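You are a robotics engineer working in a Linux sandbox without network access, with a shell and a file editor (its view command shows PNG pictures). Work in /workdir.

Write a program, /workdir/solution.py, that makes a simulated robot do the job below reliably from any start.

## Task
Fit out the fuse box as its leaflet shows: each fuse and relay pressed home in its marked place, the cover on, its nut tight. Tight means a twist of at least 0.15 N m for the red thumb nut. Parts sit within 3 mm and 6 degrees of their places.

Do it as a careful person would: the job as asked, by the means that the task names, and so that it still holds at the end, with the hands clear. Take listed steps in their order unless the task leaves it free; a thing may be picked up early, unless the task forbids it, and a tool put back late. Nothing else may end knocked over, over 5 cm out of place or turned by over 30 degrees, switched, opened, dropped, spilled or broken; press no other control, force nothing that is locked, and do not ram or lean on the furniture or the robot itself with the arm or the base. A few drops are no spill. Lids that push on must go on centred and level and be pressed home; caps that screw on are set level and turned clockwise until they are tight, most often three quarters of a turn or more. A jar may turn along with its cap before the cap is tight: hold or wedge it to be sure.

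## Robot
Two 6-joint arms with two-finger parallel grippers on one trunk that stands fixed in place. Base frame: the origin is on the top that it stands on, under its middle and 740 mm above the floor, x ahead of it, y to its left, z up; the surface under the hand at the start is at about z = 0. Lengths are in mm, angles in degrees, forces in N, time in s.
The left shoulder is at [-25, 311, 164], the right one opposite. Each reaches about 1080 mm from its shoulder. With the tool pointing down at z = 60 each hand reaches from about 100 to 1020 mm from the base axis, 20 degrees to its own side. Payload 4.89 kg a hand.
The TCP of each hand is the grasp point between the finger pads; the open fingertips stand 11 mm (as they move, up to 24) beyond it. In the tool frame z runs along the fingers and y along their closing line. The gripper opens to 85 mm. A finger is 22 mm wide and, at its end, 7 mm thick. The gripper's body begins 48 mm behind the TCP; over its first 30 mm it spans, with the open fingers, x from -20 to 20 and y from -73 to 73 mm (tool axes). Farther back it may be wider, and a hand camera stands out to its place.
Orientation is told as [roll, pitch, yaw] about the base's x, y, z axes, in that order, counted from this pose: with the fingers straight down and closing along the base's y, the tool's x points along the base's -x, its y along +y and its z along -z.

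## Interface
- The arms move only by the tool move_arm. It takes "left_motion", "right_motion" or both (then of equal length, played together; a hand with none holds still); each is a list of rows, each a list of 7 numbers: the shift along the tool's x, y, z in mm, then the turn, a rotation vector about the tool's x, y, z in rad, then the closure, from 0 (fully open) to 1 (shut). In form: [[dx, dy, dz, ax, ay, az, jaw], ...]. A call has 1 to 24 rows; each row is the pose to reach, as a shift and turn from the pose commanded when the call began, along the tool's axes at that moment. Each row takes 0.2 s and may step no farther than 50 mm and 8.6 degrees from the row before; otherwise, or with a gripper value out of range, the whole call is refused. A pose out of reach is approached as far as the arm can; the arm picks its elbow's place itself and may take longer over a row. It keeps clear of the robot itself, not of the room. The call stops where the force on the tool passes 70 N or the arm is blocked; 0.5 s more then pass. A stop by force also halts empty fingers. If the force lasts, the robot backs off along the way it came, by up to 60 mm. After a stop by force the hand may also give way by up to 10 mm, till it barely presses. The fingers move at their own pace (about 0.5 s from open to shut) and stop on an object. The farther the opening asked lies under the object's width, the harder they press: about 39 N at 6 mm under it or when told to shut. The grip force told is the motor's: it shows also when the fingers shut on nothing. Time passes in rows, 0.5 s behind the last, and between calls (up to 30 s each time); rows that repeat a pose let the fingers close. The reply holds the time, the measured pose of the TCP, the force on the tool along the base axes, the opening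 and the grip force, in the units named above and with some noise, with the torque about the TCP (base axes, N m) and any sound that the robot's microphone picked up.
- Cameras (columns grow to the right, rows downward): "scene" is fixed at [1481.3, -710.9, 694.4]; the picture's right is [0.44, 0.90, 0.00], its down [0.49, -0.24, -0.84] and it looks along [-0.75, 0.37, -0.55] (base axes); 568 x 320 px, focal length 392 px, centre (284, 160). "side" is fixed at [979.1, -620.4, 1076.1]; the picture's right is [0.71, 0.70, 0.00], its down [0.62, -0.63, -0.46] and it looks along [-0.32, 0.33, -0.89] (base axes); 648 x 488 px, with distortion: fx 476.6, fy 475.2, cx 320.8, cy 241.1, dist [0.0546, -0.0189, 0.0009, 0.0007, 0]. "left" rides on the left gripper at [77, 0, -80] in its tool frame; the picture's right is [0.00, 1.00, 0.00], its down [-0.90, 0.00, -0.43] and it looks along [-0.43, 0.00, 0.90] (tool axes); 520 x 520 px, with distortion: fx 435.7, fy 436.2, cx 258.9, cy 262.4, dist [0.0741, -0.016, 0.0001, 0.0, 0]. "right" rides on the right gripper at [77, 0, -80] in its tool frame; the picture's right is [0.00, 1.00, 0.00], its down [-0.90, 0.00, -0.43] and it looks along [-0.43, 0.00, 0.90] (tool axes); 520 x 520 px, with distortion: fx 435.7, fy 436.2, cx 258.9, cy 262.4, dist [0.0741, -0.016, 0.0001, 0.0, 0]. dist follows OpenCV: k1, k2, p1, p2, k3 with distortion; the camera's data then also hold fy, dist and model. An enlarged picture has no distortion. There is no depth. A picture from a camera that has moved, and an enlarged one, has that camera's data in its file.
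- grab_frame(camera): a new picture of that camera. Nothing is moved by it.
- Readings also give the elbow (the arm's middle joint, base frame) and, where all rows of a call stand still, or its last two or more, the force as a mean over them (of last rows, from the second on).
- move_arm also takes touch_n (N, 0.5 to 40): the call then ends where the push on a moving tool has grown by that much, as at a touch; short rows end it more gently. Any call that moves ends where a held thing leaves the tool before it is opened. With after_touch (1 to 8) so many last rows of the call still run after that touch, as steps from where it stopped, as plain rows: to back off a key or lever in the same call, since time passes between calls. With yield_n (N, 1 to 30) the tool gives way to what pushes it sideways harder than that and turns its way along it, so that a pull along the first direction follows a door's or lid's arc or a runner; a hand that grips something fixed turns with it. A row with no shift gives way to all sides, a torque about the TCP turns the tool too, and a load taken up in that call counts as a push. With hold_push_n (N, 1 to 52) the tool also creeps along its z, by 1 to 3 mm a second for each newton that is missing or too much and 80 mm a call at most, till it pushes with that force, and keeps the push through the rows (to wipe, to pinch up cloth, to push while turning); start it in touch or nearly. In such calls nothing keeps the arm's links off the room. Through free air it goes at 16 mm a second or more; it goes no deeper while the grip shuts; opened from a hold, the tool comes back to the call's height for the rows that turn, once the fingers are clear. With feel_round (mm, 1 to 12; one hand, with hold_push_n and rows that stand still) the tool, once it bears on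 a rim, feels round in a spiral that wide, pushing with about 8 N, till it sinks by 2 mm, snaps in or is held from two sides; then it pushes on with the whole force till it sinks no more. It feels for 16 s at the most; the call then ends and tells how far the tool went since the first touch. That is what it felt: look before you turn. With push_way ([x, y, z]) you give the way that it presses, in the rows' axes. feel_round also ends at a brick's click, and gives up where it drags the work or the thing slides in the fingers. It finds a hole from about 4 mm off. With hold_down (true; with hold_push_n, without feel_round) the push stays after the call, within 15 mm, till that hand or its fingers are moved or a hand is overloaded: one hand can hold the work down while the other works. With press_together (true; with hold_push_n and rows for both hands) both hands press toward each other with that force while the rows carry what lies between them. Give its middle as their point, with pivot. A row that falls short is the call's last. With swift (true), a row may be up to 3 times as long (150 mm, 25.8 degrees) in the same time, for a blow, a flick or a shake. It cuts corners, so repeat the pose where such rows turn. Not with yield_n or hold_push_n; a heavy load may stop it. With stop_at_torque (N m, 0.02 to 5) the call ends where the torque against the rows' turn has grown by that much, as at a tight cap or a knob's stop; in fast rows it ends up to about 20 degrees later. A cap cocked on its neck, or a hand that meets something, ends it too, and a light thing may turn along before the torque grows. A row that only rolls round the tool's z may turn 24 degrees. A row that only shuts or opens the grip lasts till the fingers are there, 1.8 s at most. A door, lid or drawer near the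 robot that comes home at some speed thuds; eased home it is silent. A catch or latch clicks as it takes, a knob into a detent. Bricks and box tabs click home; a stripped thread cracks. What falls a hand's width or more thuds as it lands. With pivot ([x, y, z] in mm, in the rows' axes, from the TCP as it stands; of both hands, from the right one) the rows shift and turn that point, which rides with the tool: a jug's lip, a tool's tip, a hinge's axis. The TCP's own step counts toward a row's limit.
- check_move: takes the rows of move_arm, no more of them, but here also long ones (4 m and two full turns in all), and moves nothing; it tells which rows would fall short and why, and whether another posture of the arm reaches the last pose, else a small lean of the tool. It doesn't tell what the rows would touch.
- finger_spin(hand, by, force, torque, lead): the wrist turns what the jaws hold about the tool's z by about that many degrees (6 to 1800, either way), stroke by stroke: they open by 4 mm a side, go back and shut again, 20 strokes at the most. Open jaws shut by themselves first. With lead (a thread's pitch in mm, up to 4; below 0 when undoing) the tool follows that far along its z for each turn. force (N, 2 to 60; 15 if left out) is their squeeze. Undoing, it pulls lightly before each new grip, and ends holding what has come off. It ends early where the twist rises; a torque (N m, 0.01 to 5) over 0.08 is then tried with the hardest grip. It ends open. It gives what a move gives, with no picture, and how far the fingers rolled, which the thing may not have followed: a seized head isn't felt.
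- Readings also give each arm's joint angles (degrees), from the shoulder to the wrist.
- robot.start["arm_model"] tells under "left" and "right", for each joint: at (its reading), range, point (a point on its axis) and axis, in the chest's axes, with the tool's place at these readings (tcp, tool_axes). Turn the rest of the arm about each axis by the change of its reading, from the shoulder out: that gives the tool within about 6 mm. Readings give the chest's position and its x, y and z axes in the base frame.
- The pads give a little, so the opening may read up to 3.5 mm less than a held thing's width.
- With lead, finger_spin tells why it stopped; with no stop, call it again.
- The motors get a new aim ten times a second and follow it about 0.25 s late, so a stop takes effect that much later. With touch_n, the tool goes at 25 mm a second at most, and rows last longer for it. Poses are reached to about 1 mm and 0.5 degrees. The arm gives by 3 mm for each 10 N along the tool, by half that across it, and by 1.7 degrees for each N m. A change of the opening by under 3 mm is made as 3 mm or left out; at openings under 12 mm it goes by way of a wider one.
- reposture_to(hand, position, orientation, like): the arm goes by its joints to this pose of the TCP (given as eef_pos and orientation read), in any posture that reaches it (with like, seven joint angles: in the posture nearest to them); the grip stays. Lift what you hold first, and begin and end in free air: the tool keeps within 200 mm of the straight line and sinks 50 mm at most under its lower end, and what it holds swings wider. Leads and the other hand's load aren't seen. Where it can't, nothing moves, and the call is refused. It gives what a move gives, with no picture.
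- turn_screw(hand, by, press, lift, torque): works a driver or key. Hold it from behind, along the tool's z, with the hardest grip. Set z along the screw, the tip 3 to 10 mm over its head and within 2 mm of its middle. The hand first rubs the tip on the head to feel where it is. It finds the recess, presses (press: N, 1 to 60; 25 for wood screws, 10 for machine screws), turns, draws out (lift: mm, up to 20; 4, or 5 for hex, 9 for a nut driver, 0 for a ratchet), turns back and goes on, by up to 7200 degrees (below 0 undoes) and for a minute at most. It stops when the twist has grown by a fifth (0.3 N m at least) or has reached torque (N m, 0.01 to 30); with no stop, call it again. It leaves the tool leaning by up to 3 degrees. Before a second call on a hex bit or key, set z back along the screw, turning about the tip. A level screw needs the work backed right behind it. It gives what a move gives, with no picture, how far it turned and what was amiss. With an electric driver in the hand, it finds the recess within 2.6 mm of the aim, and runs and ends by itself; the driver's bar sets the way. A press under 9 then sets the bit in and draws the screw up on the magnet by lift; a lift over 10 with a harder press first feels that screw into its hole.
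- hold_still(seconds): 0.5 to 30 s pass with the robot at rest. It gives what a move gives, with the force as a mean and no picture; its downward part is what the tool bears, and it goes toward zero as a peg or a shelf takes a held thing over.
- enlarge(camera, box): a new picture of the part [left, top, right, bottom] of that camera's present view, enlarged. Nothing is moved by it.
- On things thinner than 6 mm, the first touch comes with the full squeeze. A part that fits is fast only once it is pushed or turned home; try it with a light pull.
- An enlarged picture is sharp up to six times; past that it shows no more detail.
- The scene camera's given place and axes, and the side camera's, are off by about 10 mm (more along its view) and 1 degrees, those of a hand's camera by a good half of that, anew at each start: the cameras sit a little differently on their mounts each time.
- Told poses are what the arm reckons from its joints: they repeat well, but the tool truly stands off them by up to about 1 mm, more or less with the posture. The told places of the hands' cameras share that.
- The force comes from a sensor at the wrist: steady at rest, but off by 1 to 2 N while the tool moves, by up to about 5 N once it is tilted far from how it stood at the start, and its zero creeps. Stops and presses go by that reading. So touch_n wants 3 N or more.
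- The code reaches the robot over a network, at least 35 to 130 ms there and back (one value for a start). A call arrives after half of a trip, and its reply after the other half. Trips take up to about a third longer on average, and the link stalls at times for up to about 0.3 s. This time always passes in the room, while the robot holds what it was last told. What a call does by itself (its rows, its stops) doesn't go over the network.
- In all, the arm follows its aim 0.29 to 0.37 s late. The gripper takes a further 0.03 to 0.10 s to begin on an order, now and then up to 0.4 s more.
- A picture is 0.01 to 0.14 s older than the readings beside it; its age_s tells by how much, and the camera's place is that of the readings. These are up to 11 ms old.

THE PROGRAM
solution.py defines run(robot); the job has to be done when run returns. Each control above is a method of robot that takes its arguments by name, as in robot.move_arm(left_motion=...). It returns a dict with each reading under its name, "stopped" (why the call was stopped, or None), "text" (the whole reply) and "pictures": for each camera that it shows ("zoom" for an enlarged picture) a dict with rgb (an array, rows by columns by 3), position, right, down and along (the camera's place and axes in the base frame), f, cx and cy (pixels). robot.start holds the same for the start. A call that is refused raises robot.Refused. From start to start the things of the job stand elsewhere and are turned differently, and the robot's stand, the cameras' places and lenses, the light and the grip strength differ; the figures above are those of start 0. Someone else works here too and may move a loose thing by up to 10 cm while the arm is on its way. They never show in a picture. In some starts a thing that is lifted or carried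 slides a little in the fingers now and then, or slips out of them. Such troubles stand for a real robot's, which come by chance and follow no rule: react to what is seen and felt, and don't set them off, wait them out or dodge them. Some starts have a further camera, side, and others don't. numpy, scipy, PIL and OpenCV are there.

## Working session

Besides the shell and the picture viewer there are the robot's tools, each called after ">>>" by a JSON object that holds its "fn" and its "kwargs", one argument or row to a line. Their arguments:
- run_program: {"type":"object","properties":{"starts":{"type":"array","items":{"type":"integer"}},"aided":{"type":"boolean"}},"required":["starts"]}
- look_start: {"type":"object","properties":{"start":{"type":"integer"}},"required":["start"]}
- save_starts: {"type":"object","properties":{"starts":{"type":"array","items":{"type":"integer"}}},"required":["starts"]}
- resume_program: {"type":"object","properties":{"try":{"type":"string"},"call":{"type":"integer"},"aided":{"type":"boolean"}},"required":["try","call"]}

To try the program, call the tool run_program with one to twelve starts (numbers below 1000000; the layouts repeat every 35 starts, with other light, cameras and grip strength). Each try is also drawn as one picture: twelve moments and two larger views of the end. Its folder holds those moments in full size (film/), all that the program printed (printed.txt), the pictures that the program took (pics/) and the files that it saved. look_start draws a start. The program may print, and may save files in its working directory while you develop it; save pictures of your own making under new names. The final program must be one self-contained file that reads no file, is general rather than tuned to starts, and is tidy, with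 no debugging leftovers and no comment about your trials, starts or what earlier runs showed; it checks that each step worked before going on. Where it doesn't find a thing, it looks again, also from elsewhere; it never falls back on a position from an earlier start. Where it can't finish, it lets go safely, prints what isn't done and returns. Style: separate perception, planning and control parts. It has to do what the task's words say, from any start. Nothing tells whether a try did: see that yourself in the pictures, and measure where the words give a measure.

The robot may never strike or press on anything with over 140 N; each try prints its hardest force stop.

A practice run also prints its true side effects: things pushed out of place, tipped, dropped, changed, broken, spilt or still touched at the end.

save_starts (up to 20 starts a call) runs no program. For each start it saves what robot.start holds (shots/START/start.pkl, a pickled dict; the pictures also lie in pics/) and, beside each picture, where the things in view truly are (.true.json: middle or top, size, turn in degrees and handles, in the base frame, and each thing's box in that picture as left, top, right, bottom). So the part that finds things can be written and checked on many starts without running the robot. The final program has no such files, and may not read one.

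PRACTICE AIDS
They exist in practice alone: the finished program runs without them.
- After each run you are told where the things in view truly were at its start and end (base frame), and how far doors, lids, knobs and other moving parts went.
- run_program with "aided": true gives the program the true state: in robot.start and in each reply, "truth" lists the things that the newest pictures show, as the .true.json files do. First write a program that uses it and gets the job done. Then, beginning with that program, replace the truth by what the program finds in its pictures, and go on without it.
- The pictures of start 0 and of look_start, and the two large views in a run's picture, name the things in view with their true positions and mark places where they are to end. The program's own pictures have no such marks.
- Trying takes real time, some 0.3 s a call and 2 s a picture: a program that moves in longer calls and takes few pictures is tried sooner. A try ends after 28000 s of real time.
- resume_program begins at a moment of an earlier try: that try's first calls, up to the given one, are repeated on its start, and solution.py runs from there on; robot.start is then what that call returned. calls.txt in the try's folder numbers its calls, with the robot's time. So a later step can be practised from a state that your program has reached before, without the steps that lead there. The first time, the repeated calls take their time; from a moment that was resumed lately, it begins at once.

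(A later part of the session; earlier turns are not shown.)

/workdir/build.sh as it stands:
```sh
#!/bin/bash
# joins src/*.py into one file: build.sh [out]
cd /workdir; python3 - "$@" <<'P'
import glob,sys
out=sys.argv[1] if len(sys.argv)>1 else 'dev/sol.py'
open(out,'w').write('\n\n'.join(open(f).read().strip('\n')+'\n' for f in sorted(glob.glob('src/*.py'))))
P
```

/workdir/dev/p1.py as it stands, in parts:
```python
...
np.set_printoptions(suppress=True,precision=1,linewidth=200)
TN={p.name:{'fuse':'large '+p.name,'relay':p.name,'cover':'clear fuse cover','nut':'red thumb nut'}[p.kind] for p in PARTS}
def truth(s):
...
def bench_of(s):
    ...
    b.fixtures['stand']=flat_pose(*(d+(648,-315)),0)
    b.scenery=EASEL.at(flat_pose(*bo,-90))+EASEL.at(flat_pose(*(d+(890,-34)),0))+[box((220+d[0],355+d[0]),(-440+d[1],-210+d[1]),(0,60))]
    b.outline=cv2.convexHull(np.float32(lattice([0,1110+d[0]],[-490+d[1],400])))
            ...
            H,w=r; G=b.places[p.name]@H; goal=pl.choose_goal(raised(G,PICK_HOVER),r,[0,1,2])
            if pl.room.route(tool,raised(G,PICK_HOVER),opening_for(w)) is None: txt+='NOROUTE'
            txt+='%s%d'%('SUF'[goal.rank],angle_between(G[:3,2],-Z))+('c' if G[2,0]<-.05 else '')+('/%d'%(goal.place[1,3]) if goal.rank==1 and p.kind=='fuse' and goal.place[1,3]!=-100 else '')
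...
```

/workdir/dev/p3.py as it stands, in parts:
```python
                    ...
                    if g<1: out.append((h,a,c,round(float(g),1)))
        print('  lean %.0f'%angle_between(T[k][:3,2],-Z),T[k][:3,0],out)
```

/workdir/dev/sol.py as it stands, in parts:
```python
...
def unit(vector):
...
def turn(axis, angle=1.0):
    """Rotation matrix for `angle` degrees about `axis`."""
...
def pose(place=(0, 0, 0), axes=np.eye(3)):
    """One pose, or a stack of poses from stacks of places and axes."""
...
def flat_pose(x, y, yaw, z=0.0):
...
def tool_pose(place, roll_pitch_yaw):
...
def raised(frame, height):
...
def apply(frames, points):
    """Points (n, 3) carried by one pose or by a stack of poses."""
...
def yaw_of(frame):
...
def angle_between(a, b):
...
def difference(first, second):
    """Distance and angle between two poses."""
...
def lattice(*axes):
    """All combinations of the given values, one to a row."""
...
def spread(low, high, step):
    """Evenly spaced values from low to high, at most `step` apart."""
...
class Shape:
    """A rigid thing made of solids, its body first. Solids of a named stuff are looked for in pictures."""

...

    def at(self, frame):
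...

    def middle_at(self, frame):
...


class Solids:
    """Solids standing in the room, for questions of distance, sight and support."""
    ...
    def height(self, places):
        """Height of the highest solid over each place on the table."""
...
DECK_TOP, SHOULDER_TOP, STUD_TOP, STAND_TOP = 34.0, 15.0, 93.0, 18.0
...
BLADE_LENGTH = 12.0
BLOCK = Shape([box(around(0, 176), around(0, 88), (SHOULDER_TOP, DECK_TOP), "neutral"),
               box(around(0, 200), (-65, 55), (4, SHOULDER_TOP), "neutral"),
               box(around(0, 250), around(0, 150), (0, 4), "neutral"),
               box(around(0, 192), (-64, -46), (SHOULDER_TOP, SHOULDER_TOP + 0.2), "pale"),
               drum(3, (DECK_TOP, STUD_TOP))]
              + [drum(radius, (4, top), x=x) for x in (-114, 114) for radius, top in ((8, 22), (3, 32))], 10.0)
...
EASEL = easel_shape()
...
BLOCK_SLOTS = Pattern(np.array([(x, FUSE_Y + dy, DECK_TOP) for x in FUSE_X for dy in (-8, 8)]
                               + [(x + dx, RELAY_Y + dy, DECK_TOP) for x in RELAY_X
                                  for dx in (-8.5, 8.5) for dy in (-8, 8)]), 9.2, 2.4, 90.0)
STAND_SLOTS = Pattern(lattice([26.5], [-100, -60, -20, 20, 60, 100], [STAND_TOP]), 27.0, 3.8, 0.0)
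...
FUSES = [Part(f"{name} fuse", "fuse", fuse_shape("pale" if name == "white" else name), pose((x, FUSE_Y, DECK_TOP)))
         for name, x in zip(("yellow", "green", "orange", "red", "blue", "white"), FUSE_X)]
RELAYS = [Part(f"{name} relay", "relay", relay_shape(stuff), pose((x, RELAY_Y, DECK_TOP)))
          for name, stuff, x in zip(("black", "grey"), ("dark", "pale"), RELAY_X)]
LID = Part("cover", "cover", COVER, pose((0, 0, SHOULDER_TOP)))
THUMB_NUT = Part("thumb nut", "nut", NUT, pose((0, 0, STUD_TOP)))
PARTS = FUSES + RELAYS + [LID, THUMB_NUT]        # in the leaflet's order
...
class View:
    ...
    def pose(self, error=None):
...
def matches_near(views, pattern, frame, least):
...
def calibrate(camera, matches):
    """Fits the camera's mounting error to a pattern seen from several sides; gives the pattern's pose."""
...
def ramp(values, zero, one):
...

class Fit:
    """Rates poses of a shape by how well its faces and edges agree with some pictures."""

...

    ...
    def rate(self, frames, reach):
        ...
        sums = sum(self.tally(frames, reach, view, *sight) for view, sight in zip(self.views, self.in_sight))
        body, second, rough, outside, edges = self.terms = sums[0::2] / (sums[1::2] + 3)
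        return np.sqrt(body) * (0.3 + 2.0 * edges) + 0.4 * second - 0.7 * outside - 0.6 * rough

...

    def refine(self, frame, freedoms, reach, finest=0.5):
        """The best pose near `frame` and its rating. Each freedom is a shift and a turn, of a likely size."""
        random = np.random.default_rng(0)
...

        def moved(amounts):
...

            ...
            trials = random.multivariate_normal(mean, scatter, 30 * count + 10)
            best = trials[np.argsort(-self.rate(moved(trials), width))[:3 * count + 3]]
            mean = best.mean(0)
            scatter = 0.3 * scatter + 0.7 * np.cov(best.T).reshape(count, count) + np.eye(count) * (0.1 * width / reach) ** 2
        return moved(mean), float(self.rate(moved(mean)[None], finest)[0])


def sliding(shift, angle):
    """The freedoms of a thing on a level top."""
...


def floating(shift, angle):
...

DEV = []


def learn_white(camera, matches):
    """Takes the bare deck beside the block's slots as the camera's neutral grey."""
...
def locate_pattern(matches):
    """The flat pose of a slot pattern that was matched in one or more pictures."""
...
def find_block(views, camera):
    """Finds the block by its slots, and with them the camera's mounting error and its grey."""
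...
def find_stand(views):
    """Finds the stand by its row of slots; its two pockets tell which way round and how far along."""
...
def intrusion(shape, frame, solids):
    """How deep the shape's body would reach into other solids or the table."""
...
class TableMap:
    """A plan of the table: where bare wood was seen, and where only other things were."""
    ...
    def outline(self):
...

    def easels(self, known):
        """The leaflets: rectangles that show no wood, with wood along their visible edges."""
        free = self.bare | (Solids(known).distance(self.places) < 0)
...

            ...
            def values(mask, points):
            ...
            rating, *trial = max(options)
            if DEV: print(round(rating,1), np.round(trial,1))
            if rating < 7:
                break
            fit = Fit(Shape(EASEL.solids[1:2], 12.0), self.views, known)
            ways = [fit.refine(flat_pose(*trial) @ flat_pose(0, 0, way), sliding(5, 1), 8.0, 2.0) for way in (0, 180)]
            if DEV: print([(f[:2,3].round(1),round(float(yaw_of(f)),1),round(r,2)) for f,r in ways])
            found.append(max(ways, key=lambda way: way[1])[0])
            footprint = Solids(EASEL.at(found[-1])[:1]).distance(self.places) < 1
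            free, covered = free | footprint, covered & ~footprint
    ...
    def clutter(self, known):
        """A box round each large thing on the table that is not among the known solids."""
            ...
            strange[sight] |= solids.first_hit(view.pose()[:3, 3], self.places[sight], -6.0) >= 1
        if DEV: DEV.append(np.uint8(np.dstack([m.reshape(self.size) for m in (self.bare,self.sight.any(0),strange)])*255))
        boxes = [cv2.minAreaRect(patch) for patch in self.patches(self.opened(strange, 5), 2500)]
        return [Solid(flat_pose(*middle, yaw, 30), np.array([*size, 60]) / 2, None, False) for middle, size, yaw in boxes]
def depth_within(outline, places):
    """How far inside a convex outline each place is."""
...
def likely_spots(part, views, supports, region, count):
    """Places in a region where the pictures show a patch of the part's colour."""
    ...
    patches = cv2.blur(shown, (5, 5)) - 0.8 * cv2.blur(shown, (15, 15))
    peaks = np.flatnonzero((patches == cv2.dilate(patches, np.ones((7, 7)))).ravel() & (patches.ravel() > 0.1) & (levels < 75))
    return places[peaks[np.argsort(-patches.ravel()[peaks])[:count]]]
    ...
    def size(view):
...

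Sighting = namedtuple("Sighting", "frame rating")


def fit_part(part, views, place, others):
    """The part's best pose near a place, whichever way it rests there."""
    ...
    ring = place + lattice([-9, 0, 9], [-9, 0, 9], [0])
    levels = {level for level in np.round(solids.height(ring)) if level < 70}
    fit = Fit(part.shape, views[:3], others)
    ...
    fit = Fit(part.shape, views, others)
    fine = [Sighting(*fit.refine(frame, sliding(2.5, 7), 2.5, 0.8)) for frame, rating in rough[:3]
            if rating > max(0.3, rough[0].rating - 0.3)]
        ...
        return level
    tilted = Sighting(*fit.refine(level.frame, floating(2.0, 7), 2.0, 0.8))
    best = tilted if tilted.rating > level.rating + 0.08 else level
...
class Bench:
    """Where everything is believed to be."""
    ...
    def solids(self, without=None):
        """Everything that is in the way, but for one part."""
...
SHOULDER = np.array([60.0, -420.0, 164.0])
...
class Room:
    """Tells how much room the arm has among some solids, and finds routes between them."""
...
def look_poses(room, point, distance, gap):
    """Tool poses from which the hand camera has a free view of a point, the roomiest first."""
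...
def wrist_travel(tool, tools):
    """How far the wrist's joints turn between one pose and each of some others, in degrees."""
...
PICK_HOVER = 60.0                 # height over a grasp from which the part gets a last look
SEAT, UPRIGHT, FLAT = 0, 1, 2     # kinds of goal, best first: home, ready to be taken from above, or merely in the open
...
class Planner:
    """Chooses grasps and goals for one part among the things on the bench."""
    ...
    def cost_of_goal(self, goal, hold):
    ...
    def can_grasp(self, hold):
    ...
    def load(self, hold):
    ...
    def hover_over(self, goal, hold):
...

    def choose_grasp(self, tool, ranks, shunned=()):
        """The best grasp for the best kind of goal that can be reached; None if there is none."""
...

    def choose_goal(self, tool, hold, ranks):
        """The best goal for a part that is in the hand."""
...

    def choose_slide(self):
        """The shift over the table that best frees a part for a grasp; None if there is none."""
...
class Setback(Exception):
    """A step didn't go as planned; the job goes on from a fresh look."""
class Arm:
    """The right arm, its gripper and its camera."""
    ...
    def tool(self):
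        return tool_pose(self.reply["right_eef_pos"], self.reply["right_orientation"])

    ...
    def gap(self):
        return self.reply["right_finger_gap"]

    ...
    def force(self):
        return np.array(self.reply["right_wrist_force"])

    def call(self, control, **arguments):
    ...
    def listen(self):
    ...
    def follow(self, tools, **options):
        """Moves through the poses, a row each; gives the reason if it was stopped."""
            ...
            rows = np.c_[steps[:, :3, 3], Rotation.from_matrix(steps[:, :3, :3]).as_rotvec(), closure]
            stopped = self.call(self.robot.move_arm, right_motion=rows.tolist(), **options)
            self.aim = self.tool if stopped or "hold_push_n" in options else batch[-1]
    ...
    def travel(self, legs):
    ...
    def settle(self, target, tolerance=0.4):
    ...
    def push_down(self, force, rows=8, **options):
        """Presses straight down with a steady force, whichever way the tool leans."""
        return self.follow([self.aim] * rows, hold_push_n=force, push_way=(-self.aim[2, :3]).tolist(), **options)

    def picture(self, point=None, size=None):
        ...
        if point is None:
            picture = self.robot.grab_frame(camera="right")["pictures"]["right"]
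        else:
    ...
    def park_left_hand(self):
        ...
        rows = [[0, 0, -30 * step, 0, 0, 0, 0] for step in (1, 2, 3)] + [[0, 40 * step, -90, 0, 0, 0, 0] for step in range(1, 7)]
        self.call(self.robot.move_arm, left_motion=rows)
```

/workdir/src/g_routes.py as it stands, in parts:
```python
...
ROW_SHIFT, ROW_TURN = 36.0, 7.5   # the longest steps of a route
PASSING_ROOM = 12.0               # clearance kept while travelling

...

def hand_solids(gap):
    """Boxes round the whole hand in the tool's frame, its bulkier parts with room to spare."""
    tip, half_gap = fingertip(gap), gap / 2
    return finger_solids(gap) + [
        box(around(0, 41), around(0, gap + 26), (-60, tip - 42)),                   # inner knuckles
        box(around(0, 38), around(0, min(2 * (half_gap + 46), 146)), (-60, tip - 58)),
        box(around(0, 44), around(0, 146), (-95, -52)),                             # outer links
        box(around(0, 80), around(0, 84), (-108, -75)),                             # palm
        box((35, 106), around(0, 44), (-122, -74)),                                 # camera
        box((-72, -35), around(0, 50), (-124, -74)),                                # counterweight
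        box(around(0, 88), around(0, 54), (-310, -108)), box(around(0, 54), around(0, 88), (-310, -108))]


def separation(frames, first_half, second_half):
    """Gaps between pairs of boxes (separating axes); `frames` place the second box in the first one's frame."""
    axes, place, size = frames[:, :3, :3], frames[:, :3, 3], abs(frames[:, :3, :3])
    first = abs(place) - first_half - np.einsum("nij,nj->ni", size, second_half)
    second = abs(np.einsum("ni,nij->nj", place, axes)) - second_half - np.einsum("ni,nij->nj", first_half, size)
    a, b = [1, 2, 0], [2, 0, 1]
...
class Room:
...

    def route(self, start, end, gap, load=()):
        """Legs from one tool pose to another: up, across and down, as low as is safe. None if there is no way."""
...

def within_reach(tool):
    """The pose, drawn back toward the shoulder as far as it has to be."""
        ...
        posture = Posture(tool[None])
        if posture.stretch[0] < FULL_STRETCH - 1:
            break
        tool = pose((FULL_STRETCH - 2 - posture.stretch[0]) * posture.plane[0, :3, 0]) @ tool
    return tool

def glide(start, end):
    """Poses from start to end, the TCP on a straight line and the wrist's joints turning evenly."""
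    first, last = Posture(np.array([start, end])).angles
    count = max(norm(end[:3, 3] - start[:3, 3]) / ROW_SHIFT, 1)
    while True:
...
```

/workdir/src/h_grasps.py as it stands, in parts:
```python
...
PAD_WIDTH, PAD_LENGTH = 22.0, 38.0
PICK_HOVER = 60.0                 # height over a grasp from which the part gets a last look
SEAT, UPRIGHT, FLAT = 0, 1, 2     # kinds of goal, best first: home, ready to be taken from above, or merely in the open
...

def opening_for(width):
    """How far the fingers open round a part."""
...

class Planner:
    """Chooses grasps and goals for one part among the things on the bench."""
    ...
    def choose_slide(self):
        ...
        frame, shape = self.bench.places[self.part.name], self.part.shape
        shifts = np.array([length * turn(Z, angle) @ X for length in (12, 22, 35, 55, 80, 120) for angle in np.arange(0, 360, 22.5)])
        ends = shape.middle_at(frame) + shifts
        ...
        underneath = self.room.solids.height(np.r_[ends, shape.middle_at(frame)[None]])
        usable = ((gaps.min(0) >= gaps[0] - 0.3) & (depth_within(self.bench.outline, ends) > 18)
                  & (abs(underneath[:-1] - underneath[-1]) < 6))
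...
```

```bash
cd /workdir && python3 - <<'P'
p='/workdir/src/g_routes.py'; s=open(p).read()
a=s.index('def hand_solids'); b=s.index('def separation')
s=s[:a]+'''def hand_solids(gap):
    """Boxes round the whole hand in the tool's frame, its bulkier parts with room to spare."""
    tip = fingertip(gap)
    knee = np.array([0, np.interp(gap, [0, 40, 85], [55.5, 60.5, 62]), -64 - 0.28 * gap])
    reach = np.array([0, gap / 2 + 25.5, tip - 51]) - knee
    link = box(around(0, 34), around(0, 15), (-6, norm(reach) + 6))
    link = link._replace(frame=pose(knee, turn(X, -np.degrees(np.arctan2(reach[1], reach[2])))) @ link.frame)
    return finger_solids(gap) + [
        link, link._replace(frame=flat_pose(0, 0, 180) @ link.frame),               # outer links
        box(around(0, 34), around(0, 2 * knee[1]), (-94, knee[2])),                 # their drivers
        box(around(0, 41), around(0, gap + 26), (-80, tip - 42)),                   # inner links
        box(around(0, 80), around(0, 84), (-108, -75)),                             # palm
        box((35, 106), around(0, 44), (-122, -74)),                                 # camera
        box((-72, -35), around(0, 50), (-124, -74)),                                # counterweight
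        box(around(0, 88), around(0, 54), (-310, -108)), box(around(0, 54), around(0, 88), (-310, -108))]


'''+s[b:]
a=s.index('    def route(self'); b=s.index('def within_reach')
s=s[:a]+'''    def way_out(self, tool, gap, load):
        """The nearest pose, turned as the tool is, from which there is room to travel; None if there is none."""
        ways = lattice([-1, 0, 1], [-1, 0, 1], [0, 1])
        shifts = np.concatenate([length * ways for length in (20, 45, 80)])
        shifts = shifts[np.argsort(norm(shifts * (1, 1, 0.5), axis=1), kind="stable")]
        sweeps = pose(np.linspace(0, 1, 7)[:, None, None] * shifts).reshape(-1, 4, 4) @ tool
        gaps = self.clearance(sweeps, gap, load, PASSING_ROOM + 2)[0].reshape(7, -1)
        usable = (gaps[-1] >= PASSING_ROOM + 2) & (gaps[1:].min(0) >= np.minimum(gaps[0], 3) - 0.5)
        return pose(shifts[usable.argmax()]) @ tool if usable.any() else None

    def route(self, start, end, gap, load=()):
        """Legs from one tool pose to another: out, up, across, down and in, as low as is safe. None if there is no way."""
        def room_on(leg):
            steady = np.all(abs(np.diff(Posture(leg).angles, axis=0)) < 30)
            return self.clearance(leg, gap, load, PASSING_ROOM)[0] if steady else np.array([-99])

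        direct = glide(start, end, 3)
        if max(difference(start, end)) < 20 and room_on(direct).min() > min(room_on(direct[[0, 0]]).min() - 0.5, 1.5):
            return [glide(start, end)]
        leave, arrive = self.way_out(start, gap, load), self.way_out(end, gap, load)
        if leave is None or arrive is None:
            return None
        for detour, level in itertools.product((None, 0, -90), np.arange(min(leave[2, 3], arrive[2, 3]), 420, 30.0)):
            first, last = (within_reach(raised(tool, max(level - tool[2, 3], 0))) for tool in (leave, arrive))
            corners = [first, last]
            if detour is not None:
                corners = [first, pose(detour * Y) @ first, pose(detour * Y) @ last, last]
                corners.insert(2, tool_pose((*(corners[1] + corners[2])[:2, 3] / 2, level + 40), (0, 0, 0)))
            corners = [leave] + [within_reach(corner) for corner in corners] + [arrive]
            if all(room_on(glide(a, b, 2)).min() >= PASSING_ROOM for a, b in zip(corners, corners[1:])):
                corners = [start] + corners + [end]
                return [glide(a, b) for a, b in zip(corners, corners[1:]) if max(difference(a, b)) > 0.1]
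        return None


'''+s[b:]
s=s.replace('def glide(start, end):','def glide(start, end, least=1):').replace("ROW_SHIFT, 1)","ROW_SHIFT, least)")
s=s.replace("PASSING_ROOM = 12.0","PASSING_ROOM = 13.0")
s=s.replace("if posture.stretch[0] < FULL_STRETCH - 1:","if posture.stretch[0] < FULL_STRETCH:").replace("(FULL_STRETCH - 2 - posture","(FULL_STRETCH - 4 - posture")
open(p,'w').write(s)
p='/workdir/src/h_grasps.py'; s=open(p).read()
s=s.replace("for length in (12, 22, 35, 55, 80, 120)","for length in (6, 12, 18, 26, 38, 55, 80, 120)").replace("ends) > 18)","ends) > 12)")
open(p,'w').write(s)
p='/workdir/dev/p1.py'; s=open(p).read()
s=s.replace("(890,-34)","(870,-31)")
open(p,'w').write(s)
P
./build.sh && cd dev && export OMP_NUM_THREADS=1 OPENBLAS_NUM_THREADS=1 && (python3 p1.py $(seq 0 17) > /tmp/a.txt & python3 p1.py $(seq 18 34) > /tmp/b.txt; wait; cat /tmp/a.txt /tmp/b.txt | grep :)
```

```text
0 17s gre:D18/0U45S0 bla:D11/21F22cU37S0
2 11s red:D12/0U22cS0
3 16s yel:D18/0U22c/-20S0
5 12s yel:D12/0U45/-60S0
6 11s ora:D38/15F14U45S0
9 12s whi:D26/14U22cS0
10 10s yel:FAIL[ 660.3 -166.6    4.6]
12 16s gre:D80/21F15U22cS0 ora:D5/29F22U22cS0
13 15s yel:D18/29U22cS0
17 15s ora:D18/15F14U22cS0
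18 11s yel:D38/14U45S0
20 11s gre:D18/0U22cS0
21 11s blu:D25/15U22cS0
22 12s ora:D18/0U22c/-20S0
23 11s blu:D38/0U22cS0
29 18s blu:D12/0U22cS0
30 10s red:FAIL[ 659.8 -162.7    4.6]
31 12s ora:D80/21U45S0
33 14s yel:D12/0U22cS0 gre:D6/21NOROUTEF22U22cS0 ora:D12/0U22cS0
```

```bash
cd /workdir && python3 - <<'P'
p='/workdir/src/h_grasps.py'; s=open(p).read()
a=s.index('def opening_for'); b=s.index('class Planner')
s=s[:a]+s[b:]
s=s.replace("opening_for(width)","width + PLAY").replace("PICK_HOVER = 60.0 ","PLAY = 7.5                        # how much wider than a part the fingers open\nPICK_HOVER = 60.0 ")
open(p,'w').write(s)
p='/workdir/dev/p1.py'; s=open(p).read()
s=s.replace("opening_for(w)","w+PLAY")
open(p,'w').write(s)
P
./build.sh && cd dev && export OMP_NUM_THREADS=1 OPENBLAS_NUM_THREADS=1 && (python3 p1.py $(seq 0 17) > /tmp/a.txt & python3 p1.py $(seq 18 34) > /tmp/b.txt; wait; cat /tmp/a.txt /tmp/b.txt | grep :)
```

```text
0 18s gre:D18/0U45S0 bla:D11/21F22cU37S0
2 13s red:D12/0U22cS0
3 18s yel:D18/0U22c/-20S0
5 13s yel:D6/0U45/-60S0
6 12s ora:D38/15U37/-20S0
9 12s whi:D26/14U22cS0
12 17s gre:D80/21F15U22cS0
13 17s yel:D18/29U37/-60S0
17 16s ora:D18/15F14U22cS0
18 12s yel:D38/14U22cS0
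20 12s gre:D18/0U22cS0
21 13s blu:D25/15U22cS0
22 12s ora:D18/0U22c/-20S0
23 12s blu:D38/0U22cS0
29 19s blu:D12/0U22cS0
30 10s red:FAIL[ 659.8 -162.7    4.6]
31 13s ora:D80/21U45S0
33 14s yel:D12/0U22cS0 ora:D12/0U22cS0
```

```bash
cd /workdir && python3 - <<'P'
p='/workdir/src/d_fitting.py'; s=open(p).read()
s=s.replace("body, second, rough, outside, edges = self.terms = sums","body, second, rough, outside, edges = sums")
s=s.replace('''    def refine(self, frame, freedoms, reach, finest=0.5):
        """The best pose near `frame` and its rating. Each freedom is a shift and a turn, of a likely size."""''','''    def refine(self, frame, freedoms, reach, finest=0.5, caution=0.0):
        """The best pose near `frame`. Each freedom is a shift and a turn, of a likely size; caution makes them cost."""''')
s=s.replace("best = trials[np.argsort(-self.rate(moved(trials), width))[:3 * count + 3]]","ratings = self.rate(moved(trials), width) - caution * np.square(trials).sum(1)\n            best = trials[np.argsort(-ratings)[:3 * count + 3]]")
s=s.replace("return moved(mean), float(self.rate(moved(mean)[None], finest)[0])","return Sighting(moved(mean), float(self.rate(moved(mean)[None], finest)[0]))")
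s=s.replace("class Fit:",'Sighting = namedtuple("Sighting", "frame rating")\n\n\nclass Fit:')
s=s.replace('''def sliding(shift''','''class AssemblyFit(Fit):
    """Rates poses of the block together with the parts that are home in it."""

    def __init__(self, parts, views, others=()):
        super().__init__(BLOCK, views, others)
        self.members = [(Fit(BLOCK, views), pose())] + [(Fit(part.shape, views), part.seat) for part in parts]

    def note_hidden(self, frame):
        for fit, seat in self.members:
            fit.others = self.others + [solid for other, place in self.members if other is not fit
                                        for solid in other.shape.at(frame @ place) if solid.stuff != "tinted"]
            fit.note_hidden(frame @ seat)

    def ratings(self, frames, reach):
        return np.array([fit.rate(frames @ seat, reach) for fit, seat in self.members])

    def rate(self, frames, reach):
        return self.ratings(frames, reach).mean(0)


def sliding(shift''')
open(p,'w').write(s)

p='/workdir/src/e_finding.py'; s=open(p).read()
s=s.replace("DEV = []\n\n\n","")
s=s.replace('''Sighting = namedtuple("Sighting", "frame rating")\n\n\n''','')
a=s.index("            if DEV: print(round"); b=s.index("            footprint = Solids")
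s=s[:a]+'''            if rating < 7:
                break
            ways = [flat_pose(*trial) @ flat_pose(0, 0, way) for way in (0, 180)]
            found.append(max(ways, key=lambda way: (way[:3, 3] - reader) @ way[:3, 1]))
'''+s[b:]
s=s.replace('''    def easels(self, known):
        """The leaflets: rectangles that show no wood, with wood along their visible edges."""''','''    def easels(self, known, reader):
        """The leaflets: rectangles that show no wood, with wood along their visible edges. They face their reader."""''')
s=s.replace("        if DEV: DEV.append(np.uint8(np.dstack([m.reshape(self.size) for m in (self.bare,self.sight.any(0),strange)])*255))\n","")
s=s.replace("Sighting(*fit.refine(frame, sliding(2.5, 7), 2.5, 0.8))","fit.refine(frame, sliding(2.5, 7), 2.5, 0.8)").replace("Sighting(*fit.refine(level.frame, floating(2.0, 7), 2.0, 0.8))","fit.refine(level.frame, floating(2.0, 7), 2.0, 0.8)")
s=s.replace("(levels < 75)","(levels < 85)").replace("if level < 70}","if level < 85}")
s+='''

def find_parts(parts, views, bench, region):
    """Sightings of the parts in a region, by name. A thing counts as the part that it looks most like."""
    others = bench.solids()[1:]
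    supports, candidates = Solids(others), []
    for part in parts:
        for place in likely_spots(part, views, supports, region, 5):
            sighting = fit_part(part, views, place, others) if depth_within(bench.outline, place[None])[0] > -12 else None
            if sighting and sighting.rating > least_rating(part):
                candidates.append((part, sighting))
    found, taken = {}, []
    for part, sighting in sorted(candidates, key=lambda candidate: -candidate[1].rating):
        if part.name not in found and intrusion(part.shape, sighting.frame, Solids(taken)) < 3:
            found[part.name] = sighting
            taken += part.shape.at(sighting.frame)
    return found


def least_rating(part):
    return 0.5 if part.shape.body.stuff == "dark" else 0.75


def refit_part(part, frame, view, others):
    """The pose of a resting part in a close picture, starting from where it was thought to be."""
    fit = Fit(part.shape, [view], others)
    upright = abs(frame[2, 2]) > 0.9
    angle = {"nut": 0 if upright else 6, "cover": 1.5}.get(part.kind, 5)
    return fit.refine(frame, sliding(2.0, angle), 2.5, 0.6)


def fit_in_hand(part, frame, view):
    """The pose of a gripped part. It can only have slid or swivelled between the pads."""
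    fit = Fit(part.shape, [view], [solid._replace(frame=view.tool @ solid.frame) for solid in finger_solids(view.gap)], held=True)
    x, y, z = view.tool[:3, :3].T
    freedoms = [[*x, 0, 0, 0], [*z, 0, 0, 0], [0, 0, 0, *(2 * y)]] + [[0, 0, 0, *frame[:3, 2]]] * (part.kind == "cover")
    freedoms = np.array(freedoms)
    near = fit.refine(frame, freedoms, 1.5, 0.4, caution=0.01)
    steps = lattice(np.arange(-9, 10, 1.5), np.arange(-6, 13, 1.5), np.arange(-16, 17, 2)) @ freedoms[:3]
    pivot = part.shape.middle_at(frame)
    frames = pose(pivot + steps[:, :3], turn(steps[:, 3:])) @ pose(-pivot) @ frame
    far = fit.refine(frames[fit.rate(frames, 1.5).argmax()], freedoms, 1.5, 0.4, caution=0.003)
    return far if far.rating > near.rating + 0.12 else near
'''
open(p,'w').write(s)
P
cat > src/j_scout.py <<'E'
# ======================================================================
# Control: looking about
# ======================================================================

WORK_AREA = ((200, -650), (1250, 100))
LOOKOUT_HEIGHT = 330.0
LOOKOUTS = [((560, -400, 330), (0, 25, 0)), ((740, -400, 310), (0, 15, 0)), ((850, -400, 290), (0, 0, 0)),
            ((830, -280, 310), (0, 0, -30)), ((720, -270, 320), (0, 12, 0)), ((560, -270, 330), (0, 20, 20)),
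            ((560, -330, 350), (0, -20, -90)), ((740, -330, 330), (0, 0, 90)), ((860, -330, 320), (0, -10, 70))]
PATTERNS = {"block": BLOCK_SLOTS, "stand": STAND_SLOTS}


class Scout:
    """Takes the hand camera to where it can see things, and keeps the bench up to date."""

    def __init__(self, arm, bench):
        self.arm, self.bench = arm, bench

    def go(self, target, load=(), without=None):
        """Takes the hand to a pose by a free route."""
        legs = Room(self.bench.solids(without)).route(self.arm.aim, target, max(self.arm.gap, self.arm.opening), load)
        if legs is None:
            raise Setback("there is no free route")
        self.arm.travel(legs)

    def overview(self, number=0):
        """Pictures of the whole work area from high up; each round is taken from somewhat different places."""
        lookouts = [tool_pose(place, np.add(angles, (0, 0, (0, 35, -35)[number % 3]))) for place, angles in LOOKOUTS]
        views = []
        for lookout in lookouts:
            if self.bench.outline is None:
                self.arm.travel([glide(self.arm.aim, within_reach(lookout))])
            else:
                try:
                    self.go(within_reach(lookout))
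                except Setback:
                    continue
            views.append(self.arm.picture())
        return views

    def look_at(self, point, distance, count=1):
        """Pictures of a point from different sides."""
        tools, eyes, costs = look_poses(Room(self.bench.solids()), point, distance, max(self.arm.gap, self.arm.opening))
        views = []
        while len(views) < count and np.isfinite(costs).any():
            best = np.argmin(costs + wrist_travel(self.arm.aim, tools) / 100)
            costs[best] = np.inf
            try:
                self.go(tools[best])
            except Setback:
                continue
            views.append(self.arm.picture())
            costs += 3 * ramp(angle_between(unit(eyes - point), unit(eyes[best] - point)), 40, 10)
        return views

    def survey(self):
        """Finds the fixtures, the obstacles and the parts."""
        arm, bench, views = self.arm, self.bench, []
        arm.shift(max(LOOKOUT_HEIGHT - arm.tool[2, 3], 1) * Z)
        for number in range(3):
            views += self.overview(number)
            block = find_block(views, arm.camera)
            stand = None if block is None else find_stand(views)
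            if stand is not None:
                break
        else:
            raise Setback("the fuse block or the stand wasn't found")
        bench.fixtures = {"block": block, "stand": stand}
        table = TableMap(views, WORK_AREA)
        bench.outline = table.outline()
        bench.scenery = [solid for frame in table.easels(bench.solids()[1:], SHOULDER) for solid in EASEL.at(frame)]
        self.note(find_parts(PARTS, views, bench, WORK_AREA))
        bench.scenery += table.clutter(bench.solids()[1:])
        views += self.look_at(block[:3, 3] + DECK_TOP * Z, 200, 2)
        bench.fixtures["block"] = calibrate(arm.camera, matches_near(views, BLOCK_SLOTS, block, 8))

    def note(self, sightings):
        self.bench.places.update({name: sighting.frame for name, sighting in sightings.items()})

    def search(self, part, near=None):
        """Looks for a part, first round the place where it last was, then all over the table."""
        self.bench.places.pop(part.name, None)
        views = []
        if near is not None:
            point = np.array([*near[:2], self.level_at(near)])
            for distance, radius in ((230, 60), (360, 170)):
                views += self.look_at(point, distance * (1.3 if part is LID else 1), 2)
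                self.note(find_parts([part], views, self.bench, (point[:2] - radius, point[:2] + radius)))
                if part.name in self.bench.places:
                    return
        for number in range(3):
            views += self.overview(number)
            self.note(find_parts([part], views, self.bench, WORK_AREA))
            if part.name in self.bench.places:
                return
        raise Setback("it is nowhere to be seen")

    def level_at(self, point):
        return min(Solids(self.bench.solids()).height(point[None])[0], 60)

    def confirm(self, part):
        """Looks at the part from where the hand is; searches for it if it isn't as expected."""
        expected = self.bench.places[part.name]
        view = self.arm.picture()
        sighting = refit_part(part, expected, view, self.bench.solids(part)[1:])
        distance, angle = difference(expected @ part.shape.body.frame, sighting.frame @ part.shape.body.frame)
        if sighting.rating < least_rating(part) or distance > 6 or angle > 15:
            self.search(part, part.shape.middle_at(expected))
            return False
        self.bench.places[part.name] = sighting.frame
        return True

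    def track(self, fixture, views, load=()):
        """Brings a fixture's pose up to date from pictures of it; tells whether it was seen where expected."""
        bench = self.bench
        if fixture == "block" and len(bench.seated) >= len(FUSES + RELAYS):
            sighting = AssemblyFit(bench.seated, views, load).refine(bench.fixtures["block"], sliding(1.5, 0.7), 2.0, 0.6)
            if sighting.rating > 0.3:
                bench.fixtures["block"] = sighting.frame
            return sighting.rating > 0.3
        matches = matches_near(views, PATTERNS[fixture], bench.fixtures[fixture], 3)
        if matches:
            bench.fixtures[fixture] = locate_pattern(matches)
        return bool(matches)
E
cat > src/k_job.py <<'E'
# ======================================================================
# The job
# ======================================================================

STEPS_A_PART = 24
ALL_RANKS = (SEAT, UPRIGHT, FLAT)


class Job:
    """Brings the parts home one after another, each in as many steps as it takes."""

    def __init__(self, robot):
        self.arm, self.bench = Arm(robot), Bench()
        self.scout = Scout(self.arm, self.bench)
        self.hold = None              # how the part at hand is held, if it is
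        self.last_seen = None         # where a part that has been lost sight of last was
        self.missed_grasps = []
        self.missed_goals = []

    def run(self):
        self.arm.park_left_hand()
        self.scout.survey()
        for part in PARTS:
            if part is LID:
                self.scout.track("block", self.scout.look_at(self.bench.fixtures["block"][:3, 3] + 45 * Z, 260, 1))
            if not self.bring_home(part):
                break
        self.withdraw()

    def bring_home(self, part):
        self.last_seen, self.missed_grasps, self.missed_goals = None, [], []
        for _ in range(STEPS_A_PART):
            try:
                if self.hold is not None:
                    self.deliver(part)
                elif part.name in self.bench.places:
                    self.fetch(part)
                else:
                    self.scout.search(part, self.last_seen)
            except Setback as setback:
                print(f"{part.name}: {setback}")
                self.recover(part)
            if part in self.bench.seated:
                return True
        return False

    def recover(self, part):
        """After a setback: notes whether the part is still in the hand, and gets the hand off whatever it met."""
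        if self.hold is not None and self.arm.gap < self.hold.width - 4:
            self.hold, self.last_seen = None, self.arm.tool[:3, 3]
        self.arm.aim = self.arm.tool
        room = Room(self.bench.solids(part))
        if room.clearance(self.arm.tool[None], self.arm.gap, enough=30.0)[0][0] < 30:
            self.arm.shift(35 * Z, step=12)

    def withdraw(self):
        self.scout.go(tool_pose((650, -420, LOOKOUT_HEIGHT), (0, 0, 0)))

    # ---- taking a part up

    def fetch(self, part):
        arm, bench = self.arm, self.bench
        planner = Planner(bench, part)
        hold = planner.choose_grasp(arm.aim, ALL_RANKS, self.missed_grasps)
        if hold is None:
            return self.slide(part, planner)
        arm.opening = hold.width + PLAY
        self.scout.go(raised(bench.places[part.name] @ hold.tool, PICK_HOVER))
        if not self.scout.confirm(part) or not planner.can_grasp(hold):
            return
        grasp = bench.places[part.name] @ hold.tool
        arm.settle(raised(grasp, PICK_HOVER / 2), 0.7)
        touched = arm.lower(PICK_HOVER / 2)
        if arm.tool[2, 3] > grasp[2, 3] + 3:
            self.miss(part, grasp, "the fingers met something on the way down")
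        if touched:
            arm.shift(1.2 * Z)
        arm.grip(0)
        if abs(arm.gap - hold.width) > 3.5:
            arm.grip(hold.width + PLAY)
            self.miss(part, grasp, "the fingers didn't close on it")
        self.hold = hold._replace(tool=hold.tool @ pose((inv(grasp) @ arm.tool)[:3, 3] * (1, 0, 1)))
        del bench.places[part.name]
        arm.shift(20 * Z, step=10)
        arm.travel([glide(arm.aim, raised(grasp, PICK_HOVER))])

    def miss(self, part, grasp, reason):
        self.missed_grasps.append(grasp)
        self.last_seen = part.shape.middle_at(self.bench.places.pop(part.name))
        raise Setback(reason)

    def slide(self, part, planner):
        """Slides a part that can't be gripped where it is into the open, under the shut fingertips."""
        arm, bench = self.arm, self.bench
        choice = planner.choose_slide()
        if choice is None:
            self.last_seen = part.shape.middle_at(bench.places.pop(part.name))
            raise Setback("there is no room to grip it")
        tool, shift = choice
        hold = inv(bench.places[part.name]) @ tool
        arm.opening = 0
        self.scout.go(raised(tool, PICK_HOVER))
        if not self.scout.confirm(part):
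            return
        tool[:3, 3] = (bench.places[part.name] @ hold)[:3, 3]
        arm.travel([glide(arm.aim, raised(tool, 15))])
        arm.lower(22, careful=14)
        path = [arm.aim] * 3 + [pose(share * shift) @ arm.aim for share in spread(0, 1, 4 / norm(shift))]
        arm.follow(path + path[-1:], hold_push_n=5, push_way=(-arm.aim[2, :3]).tolist())
        bench.places[part.name] = pose(shift) @ bench.places[part.name]
        arm.shift(PICK_HOVER * Z, step=20)

    # ---- putting it down

    def deliver(self, part):
        arm, bench = self.arm, self.bench
        planner = Planner(bench, part)
        ranks = [rank for rank in ALL_RANKS if self.missed_goals.count(rank) < 2]
        goal = planner.choose_goal(arm.aim, self.hold, ranks)
        if goal is None:
            raise Setback("there is nowhere to put it")
        self.scout.go(planner.hover_over(goal, self.hold.tool), planner.load(self.hold.tool))
        if arm.gap < self.hold.width - 4:
            raise Setback("it slipped out of the fingers")
        view = arm.picture()
        sighting = fit_in_hand(part, arm.tool @ inv(self.hold.tool), view)
        self.hold = self.hold._replace(tool=inv(sighting.frame) @ arm.tool)
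        if not self.scout.track(goal.fixture, [view], part.shape.at(sighting.frame)):
            raise Setback(f"the {goal.fixture} isn't where it was")
        if not np.isfinite(Planner(bench, part).cost_of_goal(goal, self.hold)):
            return
        place = bench.fixtures[goal.fixture] @ goal.place
        target = place @ self.hold.tool
        arm.settle(raised(target, goal.entry + 5 if part is not LID or goal.rank != SEAT else 85))
        if goal.rank != SEAT:
            self.set_down(target, goal)
        elif part is LID:
            self.close_cover(target)
        elif part is THUMB_NUT:
            self.screw_on(target)
        else:
            self.plug_in(target, goal)
        self.missed_goals = []
        arm.grip(self.hold.width + PLAY)
        self.hold = None
        if goal.rank == SEAT:
            bench.seated.append(part)
        else:
            bench.places[part.name] = raised(place, -(BLADE_LENGTH - goal.entry if goal.entry else 0))
        arm.shift(25 * Z, step=12)
        arm.shift((min(goal.hover, PICK_HOVER) - 25) * Z)

    def height_over(self, target):
        return self.arm.tool[2, 3] - target[2, 3]

    def set_down(self, target, goal):
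        """Puts the part on the stand; blades that land beside their slot feel for it."""
        arm = self.arm
        if not goal.entry:
            arm.lower(8)
            return
        across, along = (self.bench.fixtures["stand"][:3, axis] for axis in (1, 0))
        for side, ahead in ((0, 0), (1.5, 0), (-1.5, 0), (0, 2), (0, -2), (3, 0), (-3, 0)):
            if side or ahead:
                arm.settle(pose(side * across + ahead * along) @ raised(target, goal.entry + 5), 0.6)
            arm.lower(goal.entry + 5, careful=20)
            if self.height_over(target) < goal.entry / 2:
                return
        self.missed_goals.append(goal.rank)
        raise Setback("its blades didn't find the stand's slot")

    def plug_in(self, target, goal):
        arm = self.arm
        arm.listen()
        arm.lower(goal.entry + 5, careful=20, touch=5.0)
        arm.push_down(24, feel_round=4)
        if "snap" not in arm.listen():
            if self.height_over(target) > 4:
                self.missed_goals.append(goal.rank)
                raise Setback("its blades didn't find their slots")
            print("no snap")

    def close_cover(self, target):
        arm = self.arm
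        arm.shift(-50 * Z, step=10)
        arm.lower(37, careful=32)
        if self.height_over(target) > 2:
            arm.push_down(12, feel_round=4)
        arm.push_down(20)
        if self.height_over(target) > 2:
            self.missed_goals.append(SEAT)
            arm.shift(80 * Z, step=10)
            raise Setback("it didn't go down over the block")

    def screw_on(self, target):
        arm = self.arm
        arm.lower(10)
        for _ in range(4):
            if arm.call(arm.robot.finger_spin, hand="right", by=1800, force=20, torque=0.22, lead=1.0):
                break
        arm.aim, arm.opening = arm.tool, arm.gap


def run(robot):
    Job(robot).run()
E
cat > dev/wrap.py <<'E'


# ---------------- dev wrapper: logs calls, pictures and truth
import pickle, time, traceback, sys
np.set_printoptions(suppress=True,precision=1,linewidth=250)
LOG=[]; TR={}; OUT=open('trace.txt','w'); JOB=[None]
TN={p.name:{'fuse':'large '+p.name,'relay':p.name,'cover':'clear fuse cover','nut':'red thumb nut'}[p.kind] for p in PARTS}
def say(*a): print(*a,file=OUT,flush=True)
def terr(part,F):
    t=TR.get(TN[part.name])
    if not t: return ''
    c=apply(F,np.array([[0,0,{'fuse':5,'relay':7.5,'nut':7.5,'cover':33.5}[part.kind]]]))[0]
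    yaw=np.degrees(np.arctan2(-F[1,2],-F[0,2])) if t['tilt']>30 else yaw_of(F); m=360 if t['tilt']>30 else 180
    return f"err {c-t['centre']} yaw {(yaw-t['yaw']+m/2)%m-m/2:.1f} tilt {angle_between(F[:3,2],Z):.1f}/{t['tilt']}"
class Spy:
    def __init__(s,r): s.r=r; s.start=r.start; s.Refused=r.Refused; s.n=0; s.note(r.start)
    def note(s,rep):
        for t in rep.get('truth') or []:
            o=TR.get(t['name'])
            if o and 'vent' not in t['name'] and (norm(np.subtract(o['centre'],t['centre']))>2.5 or abs(o['yaw']-t['yaw'])>2) and not(JOB[0] and t['name']==TN.get(getattr(JOB[0],'cur',None))and JOB[0].hold): say('      TRUTH',t['name'],o['centre'],o['yaw'],'->',t['centre'],t['yaw'],t['tilt'])
            TR[t['name']]=t
    def __getattr__(s,k):
        def f(**kw):
            rep=getattr(s.r,k)(**kw); s.n+=1; s.note(rep)
            if k in ('grab_frame','enlarge'):
                a=JOB[0].arm; LOG.append(dict(n=s.n,pic=list(rep['pictures'].values())[0],tool=a.tool,gap=a.gap,truth=rep.get('truth'))); say('    #%d picture %d'%(s.n,len(LOG)-1))
            elif set(kw)-{'right_motion'} or rep['stopped'] or rep.get('heard'):
                say('    #%d'%s.n,k[:6],{a:b for a,b in kw.items() if a not in('right_motion','left_motion','push_way','hand')},rep['right_eef_pos'],rep['right_orientation'],'F',rep['right_wrist_force'],'gap',rep['right_finger_gap'],(rep['stopped'] or '')[:110],{a:b for a,b in rep.items() if a in('heard','the right tool went since the first touch','fingers rolled','stops so far')} or '')
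            return rep
        return f
def hook(owner,name,after=None,before=None):
    g=owner[name] if isinstance(owner,dict) else getattr(owner,name)
    def f(*a,**k):
        if before: before(*a,**k)
        t=time.process_time(); r=g(*a,**k)
        if after: after(r,time.process_time()-t,*a,**k)
        return r
    if isinstance(owner,dict): owner[name]=f
    else: setattr(owner,name,f)
G=globals(); PN={p.name:p for p in PARTS}
def state():
    j=JOB[0]; b=j.bench; return dict(fixtures=dict(b.fixtures),scenery=list(b.scenery),outline=b.outline,places=dict(b.places),seated=[p.name for p in b.seated],error=j.arm.camera.error.copy(),white=j.arm.camera.white.copy(),hold=j.hold and tuple(j.hold))
EV=[]
def ev(kind,**k): EV.append(dict(kind=kind,pic=len(LOG)-1,state=state(),truth=dict(TR),**k))
hook(G,'find_parts',lambda r,t,parts,views,bench,region:(ev('find',parts=[p.name for p in parts],nviews=len(views),region=region),[say('  found',n,'%.2f'%s.rating,PN[n].shape.middle_at(s.frame),terr(PN[n],s.frame)) for n,s in r.items()],say('  find %.0fs missing'%t,[p.name for p in parts if p.name not in r])))
hook(G,'refit_part',lambda r,t,part,frame,view,others:(ev('refit',part=part.name,frame=frame,result=r.frame),say('  refit %.2f moved %.1f/%.1f'%(r.rating,*difference(frame@part.shape.body.frame,r.frame@part.shape.body.frame)),terr(part,r.frame))))
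def inhand(r,t,part,frame,view):
    ev('hand',part=part.name,frame=frame,result=r.frame); R=view.tool[:3,:3]
    say('  inhand %.2f'%r.rating,'shift',(part.shape.middle_at(r.frame)-part.shape.middle_at(frame))@R,'turn',Rotation.from_matrix(r.frame[:3,:3]@frame[:3,:3].T).as_rotvec(degrees=True)@R,terr(part,r.frame),'%.1fs'%t)
hook(G,'fit_in_hand',inhand)
def tracked(r,t,s,fx,views,load=()):
    F=s.bench.fixtures[fx]; T=TR.get('fuse '+fx); ev('track',fixture=fx); say('  track',fx,r,F[:2,3],'%.2f'%yaw_of(F),T and (T['centre'][:2],T['yaw']))
hook(Scout,'track',tracked)
hook(Scout,'survey',lambda r,t,s:(ev('survey'),say('survey %.0fs cam'%t,s.arm.camera.error,{k:(F[:2,3],round(float(yaw_of(F)),1)) for k,F in s.bench.fixtures.items()},'scenery',[(o.frame[:2,3].round(),round(float(yaw_of(o.frame))),o.half[:2].round()) for o in s.bench.scenery if o.frame[2,3] in(.5,30)],[(k,v['centre'][:2],v['yaw']) for k,v in TR.items() if 'leaflet' in k])))
hook(Job,'bring_home',lambda r,t,j,p:say('  => %s %.0fs'%(r,t)),lambda j,p:(setattr(j,'cur',p.name),say('==',p.name)))
hook(Planner,'choose_grasp',lambda r,t,s,*a:say(' grasp',r and ('lean %.0f'%angle_between((s.bench.places[s.part.name]@r.tool)[:3,2],-Z),r.tool[:3,3],float(r.width)),'%.1fs'%t))
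hook(Planner,'choose_slide',lambda r,t,s:say(' slide',r and r[1],'%.1fs'%t))
hook(Planner,'choose_goal',lambda r,t,s,*a:say(' goal',r and (r.rank,r.place[:3,3]),'%.1fs'%t))
for _n in ('plug_in','set_down','close_cover','screw_on'): hook(Job,_n,None,lambda j,target,*a:say('  target',target[:3,3],'from',(j.arm.tool-target)[:3,3]))
hook(Job,'recover',None,lambda j,p:say('  !! SETBACK',sys.exc_info()[1]))
def run(robot):
    spy=Spy(robot); JOB[0]=Job(spy)
    try: JOB[0].run()
    except Exception: say(traceback.format_exc()); print(traceback.format_exc()[-600:])
    say('calls',spy.n,'pictures',len(LOG),'cpu %.0f'%time.process_time())
    pickle.dump(dict(log=LOG,events=EV),open('log.pkl','wb'))
E
cat > dev.sh <<'E'
#!/bin/bash
cd /workdir; ./build.sh && cat dev/sol.py dev/wrap.py > solution.py && (cd /tmp && python3 -c "import sys; sys.path.insert(0,'/workdir'); import solution") && echo built
E
chmod +x dev.sh; ./dev.sh
```

```text
built
```

>>> {"fn": "run_program", "kwargs": {
  "starts": [0],
  "aided": true
}}

```text
start 0: the program crashed; ended at 148 s after 100 calls; force stops 0; side effects: dc box yellow is still touched; picture: runs/013_start0/film.png
truly, at the start (base frame, mm): fuse block middle [856.0, -236.0, 47.0], turned 4.0 degrees; clear fuse cover middle [1066.0, -268.0, 34.0], turned 83.0 degrees; large yellow fuse middle [503.0, -317.0, 4.0], turned -162.0 degrees; large green fuse middle [686.0, -455.0, 4.0], turned -6.0 degrees; large orange fuse middle [807.0, -448.0, 4.0], turned 119.0 degrees; large red fuse middle [562.0, -429.0, 4.0], turned 11.0 degrees; large blue fuse middle [486.0, -423.0, 4.0], turned 154.0 degrees; large white fuse middle [874.0, -419.0, 4.0], turned 102.0 degrees; black relay middle [564.0, -216.0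, 14.0], turned -90.0 degrees; grey relay middle [736.0, -441.0, 14.0], turned 80.0 degrees; red thumb nut middle [1000.0, -430.0, 8.0], turned 145.0 degrees; model water can middle [325.0, -403.0, 25.0], turned -90.0 degrees; mushroom vent middle [325.0, -351.0, 20.0], turned -90.0 degrees; model chimney middle [325.0, -299.0, 30.0], turned -90.0 degrees; bow board middle [255.0, -403.0, 32.0], turned -90.0 degrees; model boat leaflet middle [519.0, 30.0, 133.0], turned -90.0 degrees
truly, at the end (base frame, mm): fuse block middle [856.0, -236.0, 47.0], turned 4.0 degrees; clear fuse cover middle [1066.0, -268.0, 34.0], turned 83.0 degrees; large yellow fuse middle [648.0, -420.0, 304.0], turned -90.0 degrees; large green fuse middle [686.0, -455.0, 4.0], turned -6.0 degrees; large orange fuse middle [807.0, -448.0, 4.0], turned 119.0 degrees; large red fuse middle [562.0, -429.0, 4.0], turned 11.0 degrees; large blue fuse middle [486.0, -423.0, 4.0], turned 154.0 degrees; large white fuse middle [874.0, -419.0, 4.0], turned 102.0 degrees; black relay middle [564.0, -216.0, 14.0], turned -90.0 degrees; grey relay middle [736.0, -441.0, 14.0], turned 80.0 degrees; red thumb nut middle [1000.0, -430.0, 8.0], turned 145.0 degrees; fuse stand middle [648.0, -316.0, 9.0], turned 0.0 degrees; model boat leaflet middle [519.0, 30.0, 133.0], turned -90.0 degrees; red cabin middle [340.0, 330.0, 21.0], turned -90.0 degrees; model water can middle [325.0, -403.0, 25.0], turned -90.0 degrees
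yellow fuse: the stand isn't where it was
yellow fuse: the stand isn't where it was
yellow fuse: the stand isn't where it was
yellow fuse: the stand isn't where it was
yellow fuse: the stand isn't where it was
yellow fuse: the stand isn't where it was
yellow fuse: the stand isn't where it was
yellow fuse: the stand isn't where it was
yellow fuse: the stand isn't where it was
yellow fuse: the stand isn't where it was
yellow fuse: the stand isn't where it was
yellow fuse: the stand isn't where it was
yellow fuse: the stand isn't where it was
yellow fuse: the stand isn't where it was
yellow fuse: the stand isn't where it was
yellow fuse: the stand isn't where it was
yellow fuse: the stand isn't where it was
Traceback (most recent call last):
  File "solution.py", line 1790, in run
    pickle.dump(dict(log=LOG,events=EV),open('log.pkl','wb'))
    ~~~~~~~~~~~^^^^^^^^^^^^^^^^^^^^^^^^^^^^^^^^^^^^^^^^^^^^^^
_pickle.PicklingError: Can't pickle <class '<run_path>.Solid'>: import of module '<run_path>' failed
```

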